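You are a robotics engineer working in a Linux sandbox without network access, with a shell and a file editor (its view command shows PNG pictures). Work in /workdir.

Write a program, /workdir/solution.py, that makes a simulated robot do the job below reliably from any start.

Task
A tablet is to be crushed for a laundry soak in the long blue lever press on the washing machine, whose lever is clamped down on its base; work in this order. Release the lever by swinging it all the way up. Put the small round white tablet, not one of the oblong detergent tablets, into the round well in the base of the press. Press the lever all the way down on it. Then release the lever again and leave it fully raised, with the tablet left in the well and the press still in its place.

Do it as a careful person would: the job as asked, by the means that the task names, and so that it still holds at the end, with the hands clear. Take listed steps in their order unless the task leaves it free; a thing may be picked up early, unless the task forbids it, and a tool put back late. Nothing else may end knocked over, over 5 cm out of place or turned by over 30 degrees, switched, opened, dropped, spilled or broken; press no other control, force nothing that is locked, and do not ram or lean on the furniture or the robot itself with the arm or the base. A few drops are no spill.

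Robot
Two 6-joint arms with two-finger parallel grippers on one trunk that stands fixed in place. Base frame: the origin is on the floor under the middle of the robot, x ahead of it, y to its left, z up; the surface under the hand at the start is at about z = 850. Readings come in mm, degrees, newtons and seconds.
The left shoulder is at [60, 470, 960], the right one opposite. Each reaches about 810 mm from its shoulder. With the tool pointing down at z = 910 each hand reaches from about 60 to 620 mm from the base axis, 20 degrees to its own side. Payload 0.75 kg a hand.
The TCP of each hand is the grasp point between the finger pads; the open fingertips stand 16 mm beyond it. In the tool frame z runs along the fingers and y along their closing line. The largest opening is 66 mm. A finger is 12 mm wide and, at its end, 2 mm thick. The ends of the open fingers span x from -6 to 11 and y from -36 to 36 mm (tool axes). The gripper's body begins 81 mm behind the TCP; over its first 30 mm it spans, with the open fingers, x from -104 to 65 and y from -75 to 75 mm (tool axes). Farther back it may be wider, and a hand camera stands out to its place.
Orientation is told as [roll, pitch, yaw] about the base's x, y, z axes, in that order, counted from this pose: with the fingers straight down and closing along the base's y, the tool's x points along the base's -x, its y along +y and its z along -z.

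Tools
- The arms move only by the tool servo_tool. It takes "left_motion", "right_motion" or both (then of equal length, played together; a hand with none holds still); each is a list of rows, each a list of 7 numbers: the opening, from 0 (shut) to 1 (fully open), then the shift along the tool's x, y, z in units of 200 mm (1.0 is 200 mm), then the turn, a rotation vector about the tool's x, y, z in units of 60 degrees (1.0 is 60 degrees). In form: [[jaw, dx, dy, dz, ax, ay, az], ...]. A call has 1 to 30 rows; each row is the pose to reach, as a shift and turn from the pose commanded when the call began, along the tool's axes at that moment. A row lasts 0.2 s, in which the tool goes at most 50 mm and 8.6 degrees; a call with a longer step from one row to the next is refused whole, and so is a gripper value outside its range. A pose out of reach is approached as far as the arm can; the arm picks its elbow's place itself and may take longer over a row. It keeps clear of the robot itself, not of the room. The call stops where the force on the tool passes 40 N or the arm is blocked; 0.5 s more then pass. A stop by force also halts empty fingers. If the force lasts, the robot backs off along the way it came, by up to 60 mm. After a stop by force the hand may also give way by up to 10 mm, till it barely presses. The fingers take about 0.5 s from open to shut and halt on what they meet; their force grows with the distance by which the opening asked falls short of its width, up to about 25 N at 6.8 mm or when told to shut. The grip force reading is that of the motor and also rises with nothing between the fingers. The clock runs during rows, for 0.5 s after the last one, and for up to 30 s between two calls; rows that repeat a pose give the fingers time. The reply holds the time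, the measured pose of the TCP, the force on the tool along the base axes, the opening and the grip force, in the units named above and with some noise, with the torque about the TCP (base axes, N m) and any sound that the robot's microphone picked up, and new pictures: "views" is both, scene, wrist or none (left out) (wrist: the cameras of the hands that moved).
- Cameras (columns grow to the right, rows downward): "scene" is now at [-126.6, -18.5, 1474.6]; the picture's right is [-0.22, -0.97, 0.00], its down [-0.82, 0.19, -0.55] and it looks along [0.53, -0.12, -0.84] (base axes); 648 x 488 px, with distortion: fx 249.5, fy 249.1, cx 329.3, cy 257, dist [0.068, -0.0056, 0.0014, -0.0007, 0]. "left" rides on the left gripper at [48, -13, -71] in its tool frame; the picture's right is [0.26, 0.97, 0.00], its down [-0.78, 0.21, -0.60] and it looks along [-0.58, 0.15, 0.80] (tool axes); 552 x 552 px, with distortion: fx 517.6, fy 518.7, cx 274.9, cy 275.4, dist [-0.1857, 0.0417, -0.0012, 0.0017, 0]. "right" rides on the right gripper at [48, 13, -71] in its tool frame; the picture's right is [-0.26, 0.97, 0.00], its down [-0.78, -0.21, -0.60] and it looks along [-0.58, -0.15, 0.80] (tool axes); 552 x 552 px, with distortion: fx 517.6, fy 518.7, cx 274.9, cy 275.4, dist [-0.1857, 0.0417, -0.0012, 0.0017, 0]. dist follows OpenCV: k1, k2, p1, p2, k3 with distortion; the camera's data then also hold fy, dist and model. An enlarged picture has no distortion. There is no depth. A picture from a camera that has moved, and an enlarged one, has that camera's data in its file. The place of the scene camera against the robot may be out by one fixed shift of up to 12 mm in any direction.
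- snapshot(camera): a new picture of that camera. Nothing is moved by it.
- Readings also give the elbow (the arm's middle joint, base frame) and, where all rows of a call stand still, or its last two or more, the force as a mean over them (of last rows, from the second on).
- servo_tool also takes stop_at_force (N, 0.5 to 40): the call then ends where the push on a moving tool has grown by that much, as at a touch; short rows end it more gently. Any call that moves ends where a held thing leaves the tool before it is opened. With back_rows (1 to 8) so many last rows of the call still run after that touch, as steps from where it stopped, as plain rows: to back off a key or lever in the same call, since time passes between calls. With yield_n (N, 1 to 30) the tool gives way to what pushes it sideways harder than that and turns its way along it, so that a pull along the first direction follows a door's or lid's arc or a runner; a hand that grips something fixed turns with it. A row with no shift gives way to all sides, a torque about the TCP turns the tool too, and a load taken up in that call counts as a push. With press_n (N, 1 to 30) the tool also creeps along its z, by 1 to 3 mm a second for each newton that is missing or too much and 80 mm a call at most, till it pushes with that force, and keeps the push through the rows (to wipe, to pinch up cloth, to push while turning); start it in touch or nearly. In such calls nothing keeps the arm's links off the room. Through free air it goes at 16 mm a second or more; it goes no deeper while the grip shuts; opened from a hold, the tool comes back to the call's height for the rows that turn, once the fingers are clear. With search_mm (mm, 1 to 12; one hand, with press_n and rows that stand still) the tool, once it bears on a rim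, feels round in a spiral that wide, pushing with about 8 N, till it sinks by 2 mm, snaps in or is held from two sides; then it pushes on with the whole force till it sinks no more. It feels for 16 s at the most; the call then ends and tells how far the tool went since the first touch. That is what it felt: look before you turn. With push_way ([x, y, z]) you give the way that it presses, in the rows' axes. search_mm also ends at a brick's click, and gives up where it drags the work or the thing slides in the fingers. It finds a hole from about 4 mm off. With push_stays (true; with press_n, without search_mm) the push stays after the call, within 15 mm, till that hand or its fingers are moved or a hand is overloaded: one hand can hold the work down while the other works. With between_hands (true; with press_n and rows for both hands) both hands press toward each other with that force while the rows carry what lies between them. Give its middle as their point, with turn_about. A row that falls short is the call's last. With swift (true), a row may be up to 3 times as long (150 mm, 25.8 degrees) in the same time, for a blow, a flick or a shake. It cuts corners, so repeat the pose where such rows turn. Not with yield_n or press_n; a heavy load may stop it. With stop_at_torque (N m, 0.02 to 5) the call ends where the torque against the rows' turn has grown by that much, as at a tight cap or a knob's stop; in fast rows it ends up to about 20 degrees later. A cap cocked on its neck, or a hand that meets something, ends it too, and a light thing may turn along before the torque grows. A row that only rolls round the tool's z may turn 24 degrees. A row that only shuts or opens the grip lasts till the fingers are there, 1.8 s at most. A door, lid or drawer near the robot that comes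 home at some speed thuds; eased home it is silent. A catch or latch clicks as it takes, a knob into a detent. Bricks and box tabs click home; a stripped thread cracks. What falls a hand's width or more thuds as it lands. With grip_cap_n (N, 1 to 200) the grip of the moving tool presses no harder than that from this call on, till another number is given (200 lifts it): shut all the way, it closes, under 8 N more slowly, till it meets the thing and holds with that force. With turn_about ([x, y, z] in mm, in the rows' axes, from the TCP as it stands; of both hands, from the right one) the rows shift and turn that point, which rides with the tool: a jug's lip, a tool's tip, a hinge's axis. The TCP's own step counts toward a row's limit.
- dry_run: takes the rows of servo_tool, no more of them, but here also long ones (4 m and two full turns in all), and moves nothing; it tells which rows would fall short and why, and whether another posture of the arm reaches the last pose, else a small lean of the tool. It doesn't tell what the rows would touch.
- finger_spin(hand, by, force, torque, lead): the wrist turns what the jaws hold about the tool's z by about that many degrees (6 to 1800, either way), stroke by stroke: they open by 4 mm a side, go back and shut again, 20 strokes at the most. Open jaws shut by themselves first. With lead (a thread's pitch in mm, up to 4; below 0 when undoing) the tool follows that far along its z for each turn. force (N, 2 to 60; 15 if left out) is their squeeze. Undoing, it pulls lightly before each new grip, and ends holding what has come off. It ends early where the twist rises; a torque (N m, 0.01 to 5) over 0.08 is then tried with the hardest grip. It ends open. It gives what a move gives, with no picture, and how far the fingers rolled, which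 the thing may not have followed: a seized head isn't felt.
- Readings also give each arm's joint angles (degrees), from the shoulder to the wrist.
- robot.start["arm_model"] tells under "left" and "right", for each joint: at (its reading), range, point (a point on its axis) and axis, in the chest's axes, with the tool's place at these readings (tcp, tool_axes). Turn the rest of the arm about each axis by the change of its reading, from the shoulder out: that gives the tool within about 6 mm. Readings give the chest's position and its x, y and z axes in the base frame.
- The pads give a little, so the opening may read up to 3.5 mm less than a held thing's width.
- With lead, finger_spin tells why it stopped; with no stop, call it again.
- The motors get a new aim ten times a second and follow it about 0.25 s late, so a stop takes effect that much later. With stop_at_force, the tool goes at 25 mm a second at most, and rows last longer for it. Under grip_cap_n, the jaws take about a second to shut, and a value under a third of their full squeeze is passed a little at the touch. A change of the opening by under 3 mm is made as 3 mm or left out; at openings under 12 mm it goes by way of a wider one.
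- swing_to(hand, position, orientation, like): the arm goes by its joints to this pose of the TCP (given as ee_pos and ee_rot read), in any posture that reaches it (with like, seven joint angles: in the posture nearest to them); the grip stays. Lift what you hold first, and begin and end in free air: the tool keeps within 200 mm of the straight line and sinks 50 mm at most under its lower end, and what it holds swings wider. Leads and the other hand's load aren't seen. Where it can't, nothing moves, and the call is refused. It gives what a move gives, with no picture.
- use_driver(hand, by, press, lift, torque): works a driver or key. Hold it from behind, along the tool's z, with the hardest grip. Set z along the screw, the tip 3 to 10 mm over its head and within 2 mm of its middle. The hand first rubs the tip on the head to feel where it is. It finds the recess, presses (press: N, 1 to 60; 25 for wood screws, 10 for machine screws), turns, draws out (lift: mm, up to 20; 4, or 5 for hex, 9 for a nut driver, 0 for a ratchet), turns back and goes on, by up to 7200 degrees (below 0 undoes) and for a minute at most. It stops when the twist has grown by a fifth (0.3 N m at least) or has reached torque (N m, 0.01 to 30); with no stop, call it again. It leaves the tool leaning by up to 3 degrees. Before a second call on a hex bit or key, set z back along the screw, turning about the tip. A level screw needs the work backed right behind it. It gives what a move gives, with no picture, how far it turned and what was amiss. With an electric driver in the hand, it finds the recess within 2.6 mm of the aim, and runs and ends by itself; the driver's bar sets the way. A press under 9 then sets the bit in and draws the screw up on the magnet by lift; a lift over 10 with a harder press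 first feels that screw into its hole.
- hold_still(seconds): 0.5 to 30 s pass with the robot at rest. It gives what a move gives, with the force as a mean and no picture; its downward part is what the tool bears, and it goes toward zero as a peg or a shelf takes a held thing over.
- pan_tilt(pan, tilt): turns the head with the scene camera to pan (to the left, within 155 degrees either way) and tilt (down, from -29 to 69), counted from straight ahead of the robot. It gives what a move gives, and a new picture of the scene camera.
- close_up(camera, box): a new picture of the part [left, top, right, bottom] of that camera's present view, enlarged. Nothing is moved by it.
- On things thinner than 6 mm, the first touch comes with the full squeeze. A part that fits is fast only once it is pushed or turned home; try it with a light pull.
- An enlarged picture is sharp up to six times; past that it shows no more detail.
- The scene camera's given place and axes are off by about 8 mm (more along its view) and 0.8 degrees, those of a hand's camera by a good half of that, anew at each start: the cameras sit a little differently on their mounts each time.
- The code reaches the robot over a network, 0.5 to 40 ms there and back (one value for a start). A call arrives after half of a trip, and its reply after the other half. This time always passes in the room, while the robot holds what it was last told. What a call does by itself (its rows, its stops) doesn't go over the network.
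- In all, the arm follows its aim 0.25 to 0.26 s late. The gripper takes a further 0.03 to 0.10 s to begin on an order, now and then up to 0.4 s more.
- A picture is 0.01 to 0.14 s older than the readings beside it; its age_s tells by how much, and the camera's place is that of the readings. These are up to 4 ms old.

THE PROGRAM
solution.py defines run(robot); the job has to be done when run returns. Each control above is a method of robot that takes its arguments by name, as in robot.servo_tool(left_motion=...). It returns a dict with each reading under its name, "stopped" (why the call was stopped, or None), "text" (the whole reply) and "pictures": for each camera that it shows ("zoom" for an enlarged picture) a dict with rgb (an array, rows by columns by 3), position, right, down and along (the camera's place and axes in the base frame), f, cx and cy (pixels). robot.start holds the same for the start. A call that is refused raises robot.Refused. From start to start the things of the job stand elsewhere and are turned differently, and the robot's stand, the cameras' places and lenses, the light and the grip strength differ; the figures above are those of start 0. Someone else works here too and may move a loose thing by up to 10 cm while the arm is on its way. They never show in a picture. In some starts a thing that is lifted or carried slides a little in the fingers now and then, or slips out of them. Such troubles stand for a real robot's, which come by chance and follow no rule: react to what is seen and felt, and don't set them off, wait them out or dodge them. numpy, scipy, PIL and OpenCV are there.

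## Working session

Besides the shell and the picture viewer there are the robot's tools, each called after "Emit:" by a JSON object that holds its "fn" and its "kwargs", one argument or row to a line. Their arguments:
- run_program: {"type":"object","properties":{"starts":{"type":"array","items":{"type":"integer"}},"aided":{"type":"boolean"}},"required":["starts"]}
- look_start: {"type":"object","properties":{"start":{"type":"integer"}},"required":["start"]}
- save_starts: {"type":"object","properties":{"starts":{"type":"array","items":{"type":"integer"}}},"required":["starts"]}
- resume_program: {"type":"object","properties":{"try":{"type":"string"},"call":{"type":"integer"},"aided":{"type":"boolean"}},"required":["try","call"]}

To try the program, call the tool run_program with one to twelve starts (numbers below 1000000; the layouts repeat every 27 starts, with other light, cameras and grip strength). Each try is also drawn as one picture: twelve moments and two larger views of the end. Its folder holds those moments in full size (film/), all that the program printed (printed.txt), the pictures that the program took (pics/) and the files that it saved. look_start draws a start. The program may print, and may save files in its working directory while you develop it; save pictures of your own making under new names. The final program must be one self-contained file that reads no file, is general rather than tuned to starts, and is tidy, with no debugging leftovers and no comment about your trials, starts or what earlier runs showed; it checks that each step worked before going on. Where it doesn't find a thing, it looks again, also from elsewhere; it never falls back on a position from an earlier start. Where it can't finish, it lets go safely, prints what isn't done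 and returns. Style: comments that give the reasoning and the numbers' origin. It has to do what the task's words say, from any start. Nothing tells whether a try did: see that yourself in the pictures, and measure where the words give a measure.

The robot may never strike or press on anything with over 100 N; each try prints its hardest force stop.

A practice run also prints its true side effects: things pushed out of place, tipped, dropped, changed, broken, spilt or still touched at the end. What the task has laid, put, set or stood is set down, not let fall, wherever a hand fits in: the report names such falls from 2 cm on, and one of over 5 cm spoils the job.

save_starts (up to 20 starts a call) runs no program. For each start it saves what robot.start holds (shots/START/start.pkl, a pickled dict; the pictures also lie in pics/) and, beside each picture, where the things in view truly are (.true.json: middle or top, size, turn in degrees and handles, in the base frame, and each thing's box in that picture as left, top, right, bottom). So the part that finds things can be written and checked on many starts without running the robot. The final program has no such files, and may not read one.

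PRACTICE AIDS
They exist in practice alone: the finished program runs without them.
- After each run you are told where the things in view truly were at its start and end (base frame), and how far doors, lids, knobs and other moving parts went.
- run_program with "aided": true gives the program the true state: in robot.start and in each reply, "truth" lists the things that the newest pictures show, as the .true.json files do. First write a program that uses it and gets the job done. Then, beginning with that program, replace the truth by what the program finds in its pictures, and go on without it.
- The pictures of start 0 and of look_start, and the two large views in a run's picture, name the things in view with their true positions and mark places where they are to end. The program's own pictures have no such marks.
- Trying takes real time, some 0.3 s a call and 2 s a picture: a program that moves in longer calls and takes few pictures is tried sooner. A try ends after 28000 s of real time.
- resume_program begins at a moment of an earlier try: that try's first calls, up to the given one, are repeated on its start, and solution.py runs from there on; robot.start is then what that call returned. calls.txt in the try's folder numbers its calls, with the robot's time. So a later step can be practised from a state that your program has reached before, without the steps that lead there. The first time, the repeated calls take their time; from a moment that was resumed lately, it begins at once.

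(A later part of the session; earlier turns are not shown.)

View /workdir/runs/136_start39/film.png

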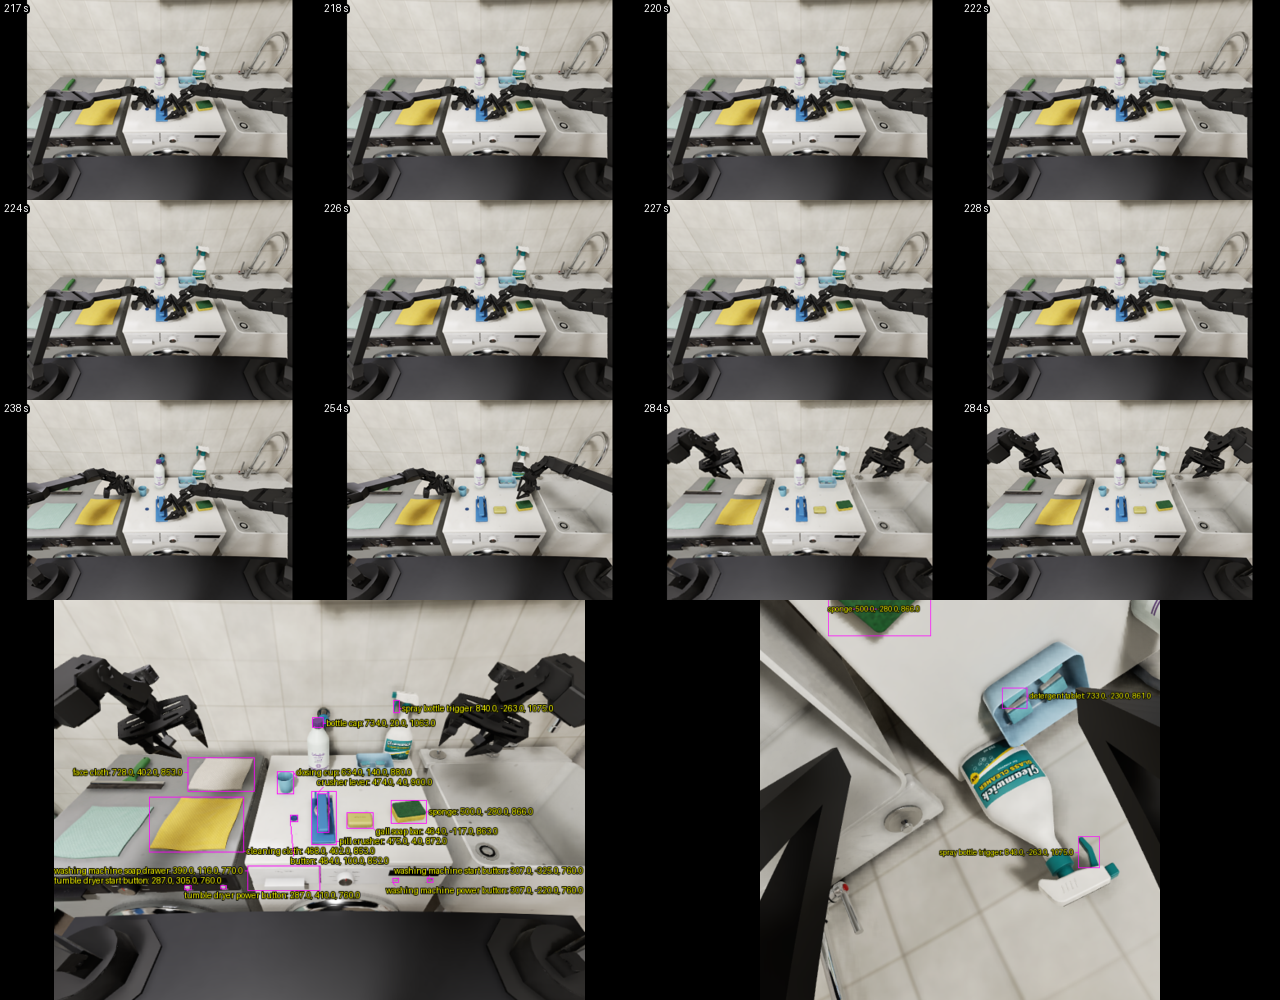

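```bash
cd /workdir/dev; ls; wc -l p1_geo.py p2_arm.py p3_press.py p4_lever.py p5_tablet.py p6_main.py dbg.py; cat p4_lever.py
```

```text
V.pkl
V3.pkl
an10.py
an11.py
an12.py
an13.py
an14.py
an15.py
an16.py
an17.py
an18.py
an19.py
an20.py
an21.py
an22.py
an23.py
an24.py
an25.py
an26.py
an27.py
an28.py
an3.py
an31.py
an32.py
an33.py
an34.py
an4.py
an5.py
an6.py
an7.py
an8.py
an9.py
base.py
cal1.py
cal2.py
cal3.py
coll.py
dbg.py
e1.py
e10.py
e11.py
e12.py
e13.py
e13f.py
e14.py
e15.py
e16.py
e17.py
e18.py
e19.py
e2.py
e20.py
e21.py
e22.py
e23.py
e24.py
e25.py
e26.py
e27.py
e28.py
e29.py
e3.py
e30.py
e31.py
e32.py
e33.py
e34.py
e35.py
e36.py
e37.py
e38.py
e39.py
e4.py
e40.py
e41.py
e42.py
e43.py
e44.py
e45.py
e46.py
e47.py
e48.py
e49.py
e5.py
e50.py
e51.py
e52.py
e53.py
e54.py
e55.py
e56.py
e57.py
e58.py
e59.py
e6.py
e60.py
e61.py
e62.py
e63.py
e64.py
e65.py
e66.py
e67.py
e68.py
e69.py
e7.py
e70.py
e71.py
e72.py
e73.py
e74.py
e75.py
e76.py
e77.py
e8.py
e9.py
ed.py
fake.py
fing.py
fing2.py
h55.py
kin.py
mk.sh
off.py
p1_geo.py
p2_arm.py
p3_press.py
p3_v1.py
p4_hook.py
p4_lever.py
p4_old.py
p4_old2.py
p4_old3.py
p4_pinch.py
p4_spanner.py
p4_v1.py
p4_v2.py
p4_v3.py
p5_tablet.py
p5_v1.py
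p5_v2.py
p5_v3.py
p5_v4.py
p6_main.py
p6_v1.py
p6_v2.py
p6_v3.py
reach.py
setup12.py
t_app.py
t_draw.py
t_look.py
t_plan.py
t_reach.py
t_rough.py
t_rough2.py
t_tab.py
t_tab2.py
vis0.py
x_lab.py
x_pulse.py
  122 p1_geo.py
  295 p2_arm.py
  354 p3_press.py
  294 p4_lever.py
  244 p5_tablet.py
   59 p6_main.py
   66 dbg.py
 1434 total


# ------------------------------------------------------------------ the lever
# The press weighs 4 N and stands loose on a slippery top, and its hinge takes
# 2 to 4 N m. So the left hand pins the base while one open finger of the right
# hand takes the lever's end round.

BASE_TOP = 11.0
RESTING = 10.0                              # newtons with which the base is pinned between strokes
TABLE_SHARE = 4.0                           # newtons of a level push that the machine's top takes
# Where the base is pinned (x, y, tilt, heading): beside the lever, far from the end that the press would
# tip over. That is the hinge's end when the lever is lifted, and the front when it is pulled from upright.
AT_FRONT, AT_HINGE = (-45, 21, 43, -97), (50, 28, 43, -70)
# Pushed level, the press would turn about a pin beside the lever; once that is out of the way, the pin goes in line.
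IN_LINE = (-55, 2, 43, -97)
LEVER_LENGTH, LEVER_MIDDLE, LEVER_HALF = 190.0, 1.0, 5.2    # its mid-plane lies 1 mm over the hinge
END_RADIUS = 177.0                          # where the fingertip meets it
WAYPOINTS = (38, 72)                        # the wrist alone takes the fingertip through about 35 degrees
OVER_TABLET, PAST_TABLET = 16.0, 5.0        # the ram meets a tablet at 8 to 14 degrees, by its place in the well
NUDGE = 0.6                                 # degrees of aim: about 5 N more on the tablet
FIRM = 0.9
FRICTION_RANGE = (1500, 4300)               # N mm; more would take the hold past the robot's 40 N
GIVE = 0.47                                 # degrees by which the lever trails its aim for each newton missing
FROM_FRONT = np.array([[0, 0, 1.0], [-1, 0, 0], [0, -1, 0]])    # level, one finger over the other, camera to the right
# The fingertip that works: the lower one pushes from the front, the far one pulls from the side.
WORKING_TIP = {1: np.array([2.7, FULL_OPEN / 2, 16]), -1: HEEL + [0, FULL_OPEN / 2, 0]}


class Hold:
    """The left hand pins the base for the length of a `with` block.

    Its jaws close level, so that it bears on the edge of its pads: they have
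    three times the friction of a finger's back.
    """

    def __init__(self, world, spot):
        self.world, self.hand, self.spot = world, world.left, spot
        self.pinned = None                  # the joints as the fingertip bears on the base
        self.way_out = []

    def __enter__(self):
        try:
            self.pin()
            self.recentre()
        except Slip:
            self.let_go()
            raise
        return self

    def __exit__(self, failure, *_):
        try:
            if failure is None:
                self.recentre()
                self.world.left_astray = self.world.astray
        finally:
            self.let_go()

    def pose(self, back=0.0, up=0.0):
        x, y, tilt, heading = self.spot
        rot = self.world.frame()[1] @ leaning(tilt, heading)
        return self.world.place([x, y, BASE_TOP + up]) - rot @ (HEEL + [0, 0, back]), rot

    def fingertip(self):
        position, rot = self.hand.pose
        return position + rot @ HEEL

    def pressing(self, newtons, against=np.zeros(3)):
        """The command with which the hand stays put, presses down this hard, and meets a push on the press."""
        level = against * [1, 1, 0]
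        back = -unit(level) * np.clip(np.linalg.norm(level) - TABLE_SHARE, 0, 0.65 * newtons)
        down, back = (self.hand.strain(self.pinned, force, HEEL) for force in (-newtons * UP, back))
        # The elbow is stiff enough unaided, and its share would bring the force reading near the limit.
        return self.pinned + SAG + down + back * [1, 1, 0, 1, 1, 1]

    def rest(self, newtons=RESTING):
        self.pinned = self.hand.q
        self.hand.send([self.pressing(newtons)] * 2)

    def pin(self):
        world, hand = self.world, self.hand
        position, rot = self.pose(back=80)
        self.way_out = [position, position + [0, 80, 60]]
        hand.opening = FULL_OPEN            # shut, the fingers fill the picture
        check(hand.travel(hand.posture_for(self.way_out[-1], rot)), "the way to the base is blocked")
        for back in (80, 42):
            check(hand.go(*self.pose(back)), "the way to the base is blocked")
            world.look(hand)
        hand.jaws(0, rows=2)
        world.left_astray, self.pinned = None, hand.q
        self.bear_down()

    def step_to(self, spot):
        self.rest(0)
        check(self.hand.go(self.hand.pose[0] + 7 * UP), "the way to the base is blocked")
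        self.spot = spot
        self.bear_down()

    def bear_down(self):
        hand = self.hand
        check(hand.go(*self.pose(back=8), step=10), "the way to the base is blocked")
        hand.settle(*self.pose(back=8), within=1.2)
        check(hand.go(*self.pose(up=-2), step=4), "the base was met too early")
        self.rest()
        self.rest()
        say('pin',self.world.local(self.fingertip()))
        # The looks leave the height of a stretched arm up to 6 mm out, mostly too low.
        check(-9 < self.fingertip()[2] - TOP_Z - BASE_TOP < 7, "the fingertip isn't on the base")

    def recentre(self):
        """The base creeps under the fingertip in a stroke. Slide it back to its place, if it is 5 mm off."""
        world, hand = self.world, self.hand
        way = np.r_[-world.astray, 0]
        if np.linalg.norm(way) < 5:
            return
        tip = self.fingertip()
        goal = hand.joints_for(hand.pose[0] + way, hand.pose[1])[0]
        lag = SAG + np.clip(4 * (goal - hand.q), -DRAG, DRAG)
        force = -RESTING * UP + 2.5 * unit(way)
        commands = np.linspace(hand.q, goal, 3 + int(np.linalg.norm(way) / 5))[1:] + lag + hand.strain(goal, force, HEEL)
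        undisturbed = hand.send([*commands, commands[-1]])
        self.rest()
        world.state[:2] += (self.fingertip() - tip)[:2]
        world.loosen(3, 2)
        say('drag',way[:2],(self.fingertip() - tip),tru(world))
        check(undisturbed, "the press wouldn't slide")

    def let_go(self):
        hand = self.hand
        with suppress(Slip):
            if self.pinned is not None:
                self.rest(0)
                position, rot = hand.pose
                hand.go(position - 15 * rot[:, 2])
            for position in self.way_out:
                hand.go(position)


class LeverWork:
    """The right hand works the lever, upward (way 1) or downward (way -1), for the length of a `with` block."""

    def __init__(self, hold, way):
        self.hold, self.way = hold, way
        self.world, self.hand, self.tip = hold.world, hold.world.right, WORKING_TIP[way]
        self.aimed, self.lag = None, None   # where a stroke has the joints, and their friction

    def __enter__(self):
        """Bring the hand along its fingers toward the lever, looking at the press on the way."""
        world, hand = self.world, self.hand
        # From the front, the camera sees enough of the press only from where the lowered lever is taken.
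        low = 0.0 if self.way > 0 and world.angle > 15 else None
        check(hand.travel(hand.posture_for(*self.stance(100, low))), "the way to the lever is blocked")
        world.look(hand, angle_spread=3)
        try:
            check(hand.go(*self.stance(40, low)), "the way to the lever is blocked")
            world.look(hand, angle_spread=2)
            if low is not None:
                check(hand.go(*self.stance(100, low)) and hand.go(*self.stance(100)), "the way to the lever is blocked")
            check(hand.go(*self.stance(25)), "the way to the lever is blocked")
        except Slip:
            self.leave()
            raise
        return self

    def __exit__(self, failure, *_):
        if failure:
            self.hand.send([self.hand.q + SAG] * 2)         # unloaded first
        self.leave()
        if not failure:
            self.world.side_look()

    def leave(self):
        """Draw the fingers away from the lever: upward when they lie on it, else back along themselves."""
        position, rot = self.hand.pose
        with suppress(Slip):
            if self.way < 0 and self.world.angle < 20:
                self.hand.go(position + 40 * UP)
            else:
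                self.hand.go(position - 35 * rot[:, 2])
                self.hand.go(position - 80 * rot[:, 2] + 30 * UP)

    def contact(self, angle, rot, gap=0.0):
        """Where the fingertip is with the lever at this angle; off its face, if the lever's end rests on the finger."""
        if self.way > 0:
            slope = np.degrees(np.arcsin(-rot[2, 2]))
            gap += (LEVER_LENGTH - END_RADIUS) * np.tan(np.radians(max(slope - angle, 0)))
        # A little to the left of the middle, since the base is held on its left.
        return self.world.place(HINGE + turn(y=angle) @ [-END_RADIUS, 5, LEVER_MIDDLE - self.way * (LEVER_HALF + gap)])

    def stance(self, back=0.0, angle=None):
        """The hand's pose before a stroke, or so far back from it."""
        angle = self.world.angle if angle is None else angle
        if self.way > 0:
            # Low down, a flatter hand would meet the robot's own table; high up, a steeper one is out of reach.
            dip = np.interp(angle, [0, 40, 72], [np.interp(self.world.state[0], [385, 430], [34, 28]), 25, 10])
            # The last stroke swings the hand 35 degrees to the left, so it starts as far right as the arm's length allows.
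            right = np.interp(np.linalg.norm((self.world.place(HINGE) - self.hand.shoulder)[:2]), [650, 700], [12, 0])
            heading = np.interp(angle, [50, 66, 90], [0, -right, 10 - right])
            rot, gap = turn(z=heading) @ turn(y=dip) @ FROM_FRONT, 4 + angle / 25
        else:
            rot, gap = leaning(np.interp(angle, [0, 38, 100], [40, 76, 92]), np.interp(angle, [38, 72, 100], [110, 90, 85])), 8
        return self.contact(angle, rot, gap) - rot @ (self.tip + [0, 0, back]) + 0.4 * max(back - 25, 0) * UP, rot

    def push(self, angle):
        """The force that moves the lever at this angle. Leaning on the hinge keeps a pulled press from tipping."""
        inward = np.interp(angle, [0, 30], [0.25, 0] if self.way > 0 else [0, 0.5])
        return self.world.frame()[1] @ turn(y=angle) @ [inward, 0, self.way] * self.world.friction / END_RADIUS

    def felt_angle(self):
        """The lever's angle by the fingertip that bears on it."""
        position, rot = self.hand.pose
        x, _, z = self.world.local(position + rot @ self.tip) - HINGE
        return np.degrees(np.arctan2(z, -x) - np.arcsin((LEVER_MIDDLE - self.way * LEVER_HALF) / np.hypot(x, z)))

    def drive(self, angles, loads):
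        """One call: the fingertip goes through these angles with these shares of the push, and the hold to match.

        False if the robot stopped it for the force; the base is then pinned less hard from there on.
        """
        world, hand, hold = self.world, self.hand, self.hold
        level = world.frame()[1][:, 1] if self.way > 0 else UP
        commands, holds, tip = [], [], hold.fingertip()
        for angle, load in zip(angles, loads):
            rot = hand.forward(self.aimed + hand.offset)[1]
            ahead = hand.pivot(self.aimed, self.tip, self.contact(angle, rot, gap=4 * (load == 0)), level)
            self.lag = np.clip(self.lag + 10 * (ahead - self.aimed), -DRAG, DRAG) * [1, 0, 0, 1, 1, 1]
            self.aimed, push = ahead, load * self.push(angle)
            commands.append(ahead + SAG + self.lag + hand.strain(ahead, push, self.tip))
            holds.append(hold.pressing(min(RESTING + 2 * np.linalg.norm(push), world.pinning), push))
        undisturbed = play({hand: commands, hold.hand: holds})
        moved = hold.fingertip() - tip
        world.state[:2] += moved[:2]        # the press goes with the fingertip
        if loads[-1] == 1:
            world.angle = np.clip(self.felt_angle(), 0, LEVER_TRAVEL)
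            say(f'>{angles[-1]:.1f} felt {self.felt_angle():.2f} f{world.friction:.0f} H{moved} F{np.linalg.norm(hand.force):.0f},{np.linalg.norm(hold.hand.force):.0f}',tru(world),heard(hand))
        check(np.linalg.norm(moved) < 15 and abs(moved[2]) < 6, "the hold on the base gave way")
        if not undisturbed:
            world.pinning = max(world.pinning - 2, 22)
            hold.rest()
        return undisturbed

    def stroke(self, aim):
        """Set the fingertip to the lever, take up the force and move it to `aim`."""
        world, hand = self.world, self.hand
        check(hand.go(*self.stance(), step=10), "the fingers met the lever")
        hand.settle(*self.stance(), within=1.5, tries=3)
        self.hold.pinned, self.aimed, self.lag = self.hold.hand.q, hand.q, hand.command - hand.q - SAG
        angles = np.linspace(world.angle, aim, int(abs(aim - world.angle) / 4.5) + 2)
        world.loosen(5, 2)
        return self.drive([world.angle, world.angle, *angles], [0.2, 0.6, *np.ones(len(angles))])

    def ease_off(self):
        self.drive([self.world.angle] * 2, [0.4, 0])

    def swing(self, goal):
        """Stroke by stroke to `goal`. By how much a free stroke falls short tells the hinge's friction."""
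        world, way = self.world, self.way
        for _ in range(7):
            aim = next((w for w in WAYPOINTS[::way] if way * world.angle + 10 < way * w < way * goal), goal)
            if way > 0 and world.angle > 60:
                self.hold.step_to(IN_LINE)
            undisturbed = self.stroke(aim)
            shortfall = way * (aim - world.angle)
            if undisturbed and aim < LEVER_TRAVEL:
                world.friction = np.clip(world.friction + 0.7 * shortfall / GIVE * END_RADIUS, *FRICTION_RANGE)
            self.ease_off()
            if undisturbed and aim == goal and shortfall < 10:
                return
        raise Slip("the lever doesn't follow the finger")

    def crush(self):
        """Press the lever home in small steps, with a pause whenever the tablet has stopped it.

        The tablet falls to powder once it has been pressed firmly and the hands are off, and
        only then does the lever go on. Forced in one go, it flies into splinters instead.
        """
        world = self.world
        aim = world.angle + 2               # light at first, since the ram may be on the tablet already
        check(self.stroke(aim), "the stroke was stopped")
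        free_trail = -1.0                   # by how much the lever trails its aim while nothing is under it
        while world.angle > PAST_TABLET:
            before, step = world.angle, 1.5 if world.angle > OVER_TABLET else NUDGE
            aim -= step
            check(self.drive([aim] * 2, [1, 1]), "the stroke was stopped")
            if before - world.angle > 0.6 * step:
                free_trail = world.angle - aim
            elif world.angle < OVER_TABLET and world.angle - aim > free_trail + FIRM:
                say('  extra',round(world.angle-aim-free_trail,2))
                self.ease_off()
                self.hold.step_to(self.hold.spot)
                say('  off',round(self.felt_angle(),2),tru(world),trutab(world))
                check(self.drive([world.angle, world.angle, aim, aim], [0.2, 0.6, 1, 1]), "the stroke was stopped")
            check(world.angle - aim < free_trail + 6, "the lever doesn't go on")
        check(self.drive(np.linspace(aim, -free_trail - 3, 4), np.ones(4)), "the stroke was stopped")
        self.ease_off()
```

```bash
cd /workdir/dev; cat p6_main.py; cat p2_arm.py; cat dbg.py; cat mk.sh
```

```text
# ------------------------------------------------------------------ the job

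STEPS = ("release the lever", "put the tablet into the well", "press the lever down on it",
         "release the lever again", "see that the tablet has stayed in the well")
SURE = 1.2                                  # degrees to which the side view tells the lever's angle


def release(world):
    with Hold(world, AT_FRONT) as hold:
        for _ in range(3):
            with LeverWork(hold, 1) as work:
                work.swing(LEVER_TRAVEL + 5)                # aimed past the stop, so that the lever is pushed against it
            if world.angle > LEVER_TRAVEL + 0.3:            # at its stop, the side view reads 101
                break
            hold.recentre()
        check(world.angle > LEVER_TRAVEL - SURE, "the lever isn't all the way up")
    world.left.park()


def press_down(world):
    with Hold(world, AT_HINGE) as hold, LeverWork(hold, -1) as work:
        if world.angle > OVER_TABLET + 12:
            work.swing(OVER_TABLET + 5)
        work.crush()
    world.left.park()
    check(world.angle < SURE, "the lever isn't all the way down")


def run(robot):
    robot=Counted(robot)
    world = World(robot)
    tablet = TabletWork(world)
    try:
        world.left.calibrate()
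        world.right.calibrate()
        world.start_over()
        world.set_home()
        mark(world)
        world.persist(release, world)
        world.done = 1
        mark(world)
        world.persist(tablet.load)
        world.done = 2
        mark(world)
        world.persist(press_down, world)
        world.done = 3
        mark(world)
        world.persist(release, world)
        world.done = 4
        mark(world)
        world.persist(tablet.inspect)
        print("Done: the tablet has been pressed and lies in the well, and the lever is fully raised.")
    except (Trouble, Slip, robot.Refused) as trouble:       # each step lets go on its way out
        print(f"Stopped, as {trouble}. Not done: {'; '.join(STEPS[world.done:])}.")
    for arm in (world.right, world.left):
        with suppress(Slip):
            arm.park()

# ------------------------------------------------------------------ the arms

FULL_OPEN = 66.0
# Each joint is a spring with friction. Unloaded, its command lies SAG beyond
# its reading, and DRAG farther in the direction in which it last moved
# (measured with slow staircase moves).
SAG = np.array([0.0, -1.5, -0.15, 0.0, 0.0, 0.0])
DRAG = np.array([0.2, 1.2, 0.45, 0.2, 0.3, 0.2])
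STIFFNESS = np.array([2.5, 3.4, 8.0, 0.9, 2.0, 0.26])       # N m a degree: force readings against lags
# Outline of a fingertip as the hand camera sees it: tool x, distance outward
# from the gripping face, tool z (fitted to pictures of the open hand).
FINGER_OUTLINE = np.array([[11.9, 6.7, -2.0], [7.9, 0.0, 16.0], [-2.5, 0.0, 16.0], [-6.7, 0.0, -9.0]])
HEEL = np.array([-2.5, 0.0, 16.0])          # its corner away from the camera: lowest when the hand leans
# High up and off to its own side, an arm hides nothing from the scene camera.
PARK = np.array([25.0, -10.0, 85.0, 0.0, 75.0, 40.0])


def play(moves, **options):
    """Play joint commands as rows: equally many for each arm in `moves`. False if the robot stopped the call."""
    arms = list(moves)
    path, ahead = [np.array([arm.command for arm in arms])], list(np.stack([moves[arm] for arm in arms], axis=1))
    while ahead:                            # steps are cut until each is within a row's 50 mm and 8.6 degrees
        size = np.abs(ahead[0] - path[-1]).max() / 12
        for arm, before, after in zip(arms, path[-1], ahead[0]):
            (p0, r0), (p1, r1) = arm.forward(before), arm.forward(after)
            size = max(size, np.linalg.norm(p1 - p0) / 48, np.linalg.norm(rotvec(r1 @ r0.T)) / 8.3)
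        if size > 1:
            ahead[:1] = np.linspace(path[-1], ahead[0], int(size) + 2)[1:]
        else:
            path.append(ahead.pop(0))
    for first in range(1, len(path), 30):
        chunk, motions = np.array(path[first:first + 30]), {}
        for arm, commands in zip(arms, chunk.transpose(1, 0, 2)):
            p0, r0 = arm.forward(arm.command)
            rows = [[arm.opening / FULL_OPEN, *((p - p0) @ r0 / 200), *(rotvec(r0.T @ r) / 60)]
                    for p, r in map(arm.forward, commands)]
            motions[arm.side + "_motion"] = np.array(rows).tolist()
        try:
            reply = arms[0].robot.servo_tool(**motions, **options)
        except arms[0].robot.Refused as refusal:
            raise Slip(f"a move was refused ({refusal})")
        for arm, command in zip(arms, chunk[-1]):
            arm.command = command
        for arm in (arms[0], arms[0].other):
            arm.read(reply)
            if reply["stopped"]:            # a stop resets the commands of both arms, moving or not
                arm.command = arm.q + SAG
        if reply["stopped"]:
            say(reply["stopped"][:75])
            return False
    return True


class Arm:
    """One arm, driven in joint space so that its friction can be allowed for.

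    `offset` is the estimate of true minus read joint angles; the poses given
    to and returned by this class are true ones.
    """

    JOINTS = [0, 1, 3, 4, 5, 6]             # the third of the seven readings is a dummy

    def __init__(self, robot, side):
        self.robot, self.side, self.other = robot, side, None
        self.sign = 1 if side == "left" else -1
        model = robot.start["arm_model"][side]
        chest = np.array(robot.start["chest axes"]).T
        origin = np.array(robot.start["chest position"])
        self.at = np.array(model["at"])[self.JOINTS]
        self.limits = np.array(model["range"])[self.JOINTS].T + [[4], [-4]]
        self.points = np.array(model["point"])[self.JOINTS] @ chest.T + origin
        self.axes = unit(np.array(model["axis"])[self.JOINTS] @ chest.T)
        self.tcp = chest @ model["tcp"] + origin
        u, _, vt = np.linalg.svd(chest @ np.array(model["tool_axes"]).T)
        self.tool = u @ vt
        self.shoulder = self.points[1]
        self.offset = np.zeros(6)
        self.opening = FULL_OPEN
        self.read(robot.start)
        self.command = self.q + SAG
        self.mount = Camera(robot.start["pictures"][side]).within(*self.forward(self.q))

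    def read(self, reply):
        """Take in a reply. The tool's pose is told more finely than the joints, so they are refined by it."""
        self.reply = reply
        rough = np.array(reply[self.side + "_joint angles"])[self.JOINTS]
        told = np.array(reply[self.side + "_ee_pos"]), from_rpy(reply[self.side + "_ee_rot"])
        self.q = self.inverse(*told, rough, bounded=False)[0]
        self.width = reply[self.side + "_gripper_width"]
        self.force = np.array(reply[self.side + "_wrist_force"], float)
        self.torque = np.array(reply[self.side + "_wrist_torque"], float)

    def forward(self, q, jacobian=False):
        rot, shift, axes, points = np.eye(3), np.zeros(3), [], []
        for axis, point, angle in zip(self.axes, self.points, q - self.at):
            axes.append(rot @ axis)
            points.append(rot @ point + shift)
            rot = rot @ turn(*(axis * angle))
            shift = points[-1] - rot @ point
        tcp = rot @ self.tcp + shift
        if not jacobian:
            return tcp, rot @ self.tool
        return tcp, rot @ self.tool, np.hstack([np.radians(np.cross(axes, tcp - np.array(points))), axes]).T

    def inverse(self, position, rot, q, bounded=True):
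        """Joint angles near q for a pose, and by how much they miss it (a degree counts as 2 mm)."""
        weight = np.array([1, 1, 1, 2, 2, 2.0])
        for _ in range(40):
            now, now_rot, jac = self.forward(q, jacobian=True)
            miss = np.r_[position - now, rotvec(rot @ now_rot.T)] * weight
            jac = jac * weight[:, None]
            step = np.linalg.solve(jac.T @ jac + 0.02 * np.eye(6), jac.T @ miss)
            if np.abs(step).max() < 0.005:
                break
            q = q + step * min(1, 15 / np.abs(step).max())
            if bounded:
                q = np.clip(q, *self.limits)
        return q, np.linalg.norm(miss)

    def joints_for(self, position, rot, near=None):
        """Joint readings at which the tool truly has this pose, and the miss."""
        q, miss = self.inverse(np.asarray(position, float), rot, (self.q if near is None else near) + self.offset)
        return q - self.offset, miss

    def pivot(self, q, point, position, edge):
        """Joint readings near q that put a point of the tool at a position, its jaws' faces along `edge`.

        Shoulder and elbow stay as they are, until the wrist is nearly straight. Their
        friction is ten times that of the other joints, and shows in the force reading.
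        """
        q, rested = q + self.offset, [1, 2] if q[4] > 25 else [4]
        for _ in range(12):
            tcp, rot, jac = self.forward(q, jacobian=True)
            spin = np.radians(jac[3:].T)
            jac = np.column_stack([jac[:3].T + np.cross(spin, rot @ point), 100 * np.cross(spin, rot[:, 1]) @ edge]).T
            jac[:, rested] = 0
            miss = np.r_[position - tcp - rot @ point, -100 * rot[:, 1] @ edge]
            q = np.clip(q + np.linalg.solve(jac.T @ jac + 0.01 * np.eye(6), jac.T @ miss), *self.limits)
        check(np.linalg.norm(miss) < 3, "the lever is out of reach")
        return q - self.offset

    def posture_for(self, position, rot):
        """Joint readings for a pose far from the present one; the wrist roll may lie anywhere between its stops."""
        way = position - self.shoulder
        pan = np.degrees(np.arctan2(-self.sign * way[1], way[0]))
        found = [self.joints_for(position, rot, np.array([pan, 30, 70, forearm, 60, roll]))
                 for forearm, roll in product((-70, 0, 70), (-120, 0, 120))]
        q, miss = min(found, key=lambda f: f[1] + 10 * (f[0][4] < 0))       # one wrist branch throughout
        check(miss < 6, f"the {self.side} hand can't reach {np.round(position)}")
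        return q

    @property
    def pose(self):
        return self.forward(self.q + self.offset)

    def camera(self, picture, offset=None):
        position, rot = self.forward(self.q + (self.offset if offset is None else offset))
        return Camera(picture, position + rot @ self.mount.position, rot @ self.mount.axes)

    def snapshot(self):
        """A picture with fresh readings beside it, since the joints creep at rest."""
        self.send([self.command], views="wrist")
        return self.reply["pictures"][self.side]

    def send(self, commands, **options):
        return play({self: commands}, **options)

    def strain(self, q, force, at=(0, 0, 0), torque=0):
        """How far the commands must lie beyond the joints for a point of the tool to push and twist (N mm) so hard."""
        _, rot, jac = self.forward(q + self.offset, jacobian=True)
        return (np.degrees(jac[:3]).T @ force + jac[3:].T @ (np.cross(rot @ at, force) + torque)) / 1000 / STIFFNESS

    def follow(self, poses, **options):
        """Pass through true poses, one a row, each joint led by the lag that its direction of travel needs."""
        path = [self.q]
        for position, rot in poses:
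            q, miss = self.joints_for(position, rot, path[-1])
            check(miss < 6, f"the {self.side} hand can't reach {np.round(position)}")
            path.append(q)
        return self.track(path[1:], **options)

    def travel(self, goal, **options):
        """Straight move in joint space, some degrees a row."""
        rows = int((np.abs(goal - self.q) / [3, 3, 4, 6, 6, 8]).max()) + 1
        return self.track(np.linspace(self.q, goal, rows + 1)[1:], **options)

    def track(self, path, **options):
        q, lag, commands = self.q, self.command - self.q, []
        for ahead in path:
            # A tenth of the dead zone's travel is enough to call it a reversal.
            lag = np.clip(lag + 10 * (ahead - q), SAG - DRAG, SAG + DRAG)
            commands.append(ahead + lag)
            q = ahead
        return self.send(commands + commands[-1:], **options)

    def go(self, position, rot=None, step=20.0, **options):
        """Straight move, `step` mm a row."""
        p0, r0 = self.pose
        swing = np.zeros(3) if rot is None else rotvec(rot @ r0.T)
        rows = int(max(np.linalg.norm(position - p0) / step, np.linalg.norm(swing) / 5)) + 1
        return self.follow([(p0 + (position - p0) * k, turn(*(swing * k)) @ r0)
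                            for k in np.arange(1, rows + 1) / rows], **options)

    def settle(self, position, rot, within=1.0, tries=6):
        """Trim the pose by the readings. A joint that must reverse gets most of its dead zone at once."""
        goal = self.joints_for(position, rot)[0]
        for _ in range(tries):
            if np.linalg.norm(self.pose[0] - position) < within:
                return True
            error, lag = goal - self.q, self.command - self.q
            way = np.sign(error) * (np.abs(error) > 0.05)
            lag = np.where(way * (lag - SAG) < 0.7 * DRAG * np.abs(way), SAG + 0.7 * DRAG * way, lag)
            lag = np.clip(lag, SAG - 1.3 * DRAG - 0.3, SAG + 1.3 * DRAG + 0.3)
            if not self.send([goal + lag] * 2):
                break
        return np.linalg.norm(self.pose[0] - position) < within

    def jaws(self, opening, rows=4, **options):
        self.opening = float(np.clip(opening, 0, FULL_OPEN))
        return self.send([self.command] * rows, **options)

    def swing(self, q):
        """Joint move through free air. Its goal is absolute, so the commanded pose is known again after it."""
        position, rot = self.forward(q)
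        try:
            self.read(self.robot.swing_to(hand=self.side, position=position.tolist(), orientation=to_rpy(rot).tolist(),
                                          like=np.insert(q, 2, 0.0).tolist()))
            self.command = q
        except self.robot.Refused:
            check(self.travel(q), f"the {self.side} arm is blocked")

    def park(self):
        self.opening = FULL_OPEN
        self.travel(PARK)
        self.swing(PARK)

    def finger_lines(self, width):
        """Points on the outline of both fingertips, and the outline's direction at them."""
        points, ways = [], []
        for side in (-1, 1):
            corners = (FINGER_OUTLINE + [0, width / 2, 0]) * [1, side, 1]
            for a, b, count in zip(corners, corners[1:], (10, 5, 10)):
                points += [a + (b - a) * t for t in np.linspace(0.15, 0.85, count)]
                ways += [side * (b - a)] * count
        return np.array(points), np.array(ways)

    def find_mount(self, pictures):
        """Measure where the camera sits against the fingertips, from pictures of the open hand.

        The mount is off by several millimetres, more than the tablet is
        thick. The fingers are black in every picture, so the brightest of all
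        shows them against something light.
        """
        bright = gaussian_filter(np.max([p["rgb"].max(axis=2) for p in pictures], axis=0).astype(float), 1)
        points, ways = self.finger_lines(self.width)
        error, spread = np.zeros(6), np.array([3.5, 3.0, 5.0, 0.3, 0.3, 0.3])
        for reach in (50, 25, 12, 6):
            camera = self.mount.nudged(error)
            pixels = camera.project(points)
            normals = unit(camera.project(points + 0.01 * ways) - pixels) @ [[0, 1], [-1, 0]]
            found, edges = find_steps(bright, pixels, normals, reach, 6,
                                      lambda a, b: (sample(bright, a) < 105) & (sample(bright, b) > 90))

            def misfit(e):
                return np.r_[((self.mount.nudged(e).project(points) - edges) * normals).sum(axis=1)[found], e / spread]

            error = least_squares(misfit, error, loss="soft_l1", f_scale=reach / 6).x
        fitting = (np.abs(misfit(error)[:-6]) < 2).sum()
        if fitting >= 35:
            self.mount = self.mount.nudged(error)
        return fitting >= 35

    def calibrate(self):
        """Park the arm and find its camera's mount; against other backgrounds, if the first is too dark."""
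        pictures = [self.robot.start["pictures"][self.side]]
        for inward in (0, 15, 30):
            self.swing(PARK + [inward, 0, 0, 0, inward, 0])
            pictures.append(self.snapshot())
            if self.find_mount(pictures):
                return
        raise Trouble(f"the {self.side} fingertips aren't to be seen")

    def finger_mask(self, shape):
        """Where the fingers cover the picture, with 6 px to spare."""
        mask = np.zeros(shape, np.uint8)
        for side in (-1, 1):
            root = [[24, 0, -40], [24, 28, -40], [-14, 0, -50], [-14, 28, -50]]
            corners = (np.vstack([FINGER_OUTLINE, root]) + [0, self.width / 2, 0]) * [1, side, 1]
            between = np.vstack([corners[[1, 2]].repeat(4, axis=0) * (1 - t) + np.tile(corners[4:], (2, 1)) * t
                                 for t in (0.3, 0.5, 0.7)])
            pixels = self.mount.project(np.vstack([corners[:4], between]))
            cv2.fillConvexPoly(mask, cv2.convexHull(np.clip(pixels, -3000, 3000).astype(np.int32)), 1)
        return cv2.dilate(mask, np.ones((13, 13), np.uint8)).astype(float)



import pickle
from PIL import Image
np.set_printoptions(precision=1,suppress=True,linewidth=200)
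CNT=[0];NOTES=[];KEPT=[0]
def note(*a):NOTES.append(a)
_upd=World.update
def _update(self,picture,arm=None,view=None,angle_spread=1.0):
    CNT[0]+=1;NOTES.clear()
    rec=dict(picture=picture,side=arm and arm.side,q=arm and arm.q,width=arm and arm.width,mount=arm and (arm.mount.position,arm.mount.axes),view=view,spread=angle_spread,state=self.state.copy(),cov=self.covariance.copy(),angle=self.angle)
    ok=_upd(self,picture,arm,view,angle_spread)
    q,(cam,ang),edges,fit,z=max(NOTES,key=lambda n:n[0])
    im=cam.picture['rgb'].copy()
    pts=np.vstack([contour(cam.position,press_parts(ang),edges.marks)[0],edges.rim])
    for (u,v),f,e in zip(cam.project(pts),fit,edges.expected):
        if abs(u)<3000 and abs(v)<3000: cv2.circle(im,(round(u),round(v)),2,(0,255,0) if f else (255,0,0) if e else (255,255,0),-1)
    tag=view[0] if view else 'S'
    Image.fromarray(im).save(f'fit_{CNT[0]:02d}_{tag}.jpg',quality=85)
    if q<.65:
        pickle.dump(rec,open(f'look_{CNT[0]:02d}.pkl','wb'))
        say(f'  {CNT[0]}{tag}{"" if ok else " BAD"} q{q:.2f} z{z@z:.0f} a{ang:.1f} {self.state[:3]}')
    return ok
World.update=_update
def tru(W):
    if 'truth' not in W.robot.start:return ''
    T=W.robot.snapshot(camera='scene')['truth']
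    return ' '.join(f"L{t['now']}" if 'now' in t else f"P{t['centre'][0]:.0f},{t['centre'][1]:.0f}/{t['yaw']+90:.0f}{'/T'+str(t['tilt']) if t['tilt'] else ''}" for t in T if t['name'] in('pill crusher','crusher lever') and 'centre' in t)
class Counted:
    def __init__(s,r,n=0): s.__dict__.update(r=r,n=n,start=r.start,Refused=r.Refused)
    def __getattr__(s,k):
        if k.startswith('__'):raise AttributeError(k)
        f=getattr(s.r,k)
        def g(**a):
            out=f(**a);s.n+=1;return out
        return g
def _plain(o):
    d={k:v for k,v in o.__dict__.items() if k not in('robot','left','right','reply','mount','other')}
    if 'mount' in o.__dict__:d['mount']=dict(o.mount.__dict__)
    return d
def mark(W):
    if not isinstance(W.robot,Counted):return
    n=W.robot.n
    pickle.dump(dict(W=_plain(W),arms={a.side:_plain(a) for a in(W.left,W.right)}),open(f'state_{n}.pkl','wb'))
    say(f'[{n}]',end=' ')
def load_state(robot,run,n):
    d=pickle.load(open(f'/workdir/runs/{run}/state_{n}.pkl','rb'));robot=Counted(robot,n)
    W=World.__new__(World);W.__dict__.update(d['W']);W.robot=robot
    for s in d['arms']:
        a=Arm.__new__(Arm);a.__dict__.update(d['arms'][s]);a.robot=robot;a.reply=robot.start
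        m=Camera.__new__(Camera);m.__dict__.update(a.mount);a.mount=m;setattr(W,s,a)
    W.left.other,W.right.other=W.right,W.left
    return W
def keep(camera,*a):
    KEPT[0]+=1;pickle.dump((camera.picture,camera.position,camera.axes,a),open(f'tab_{KEPT[0]:02d}.pkl','wb'));Image.fromarray(camera.picture['rgb']).save(f'tab_{KEPT[0]:02d}.jpg',quality=90)
def trutab(W):
    if 'truth' not in W.robot.start:return ''
    for c in('right','scene'):
        for t in W.robot.snapshot(camera=c)['truth']:
            if t['name']=='tablet':return f"T{t['centre']}/{t['tilt']}"
    return 'T?'
_print=print
def say(*a,**k):
    with open('log.txt','a') as f:_print(*a,file=f,**k)
def print(*a,**k):say(*a,**k);_print(*a,**k)
def heard(a):return ' '.join(l for l in a.reply['text'].split('\n') if 'heard' in l)
#!/bin/bash
cd /workdir/dev; cat "$@" > ../solution.py
```

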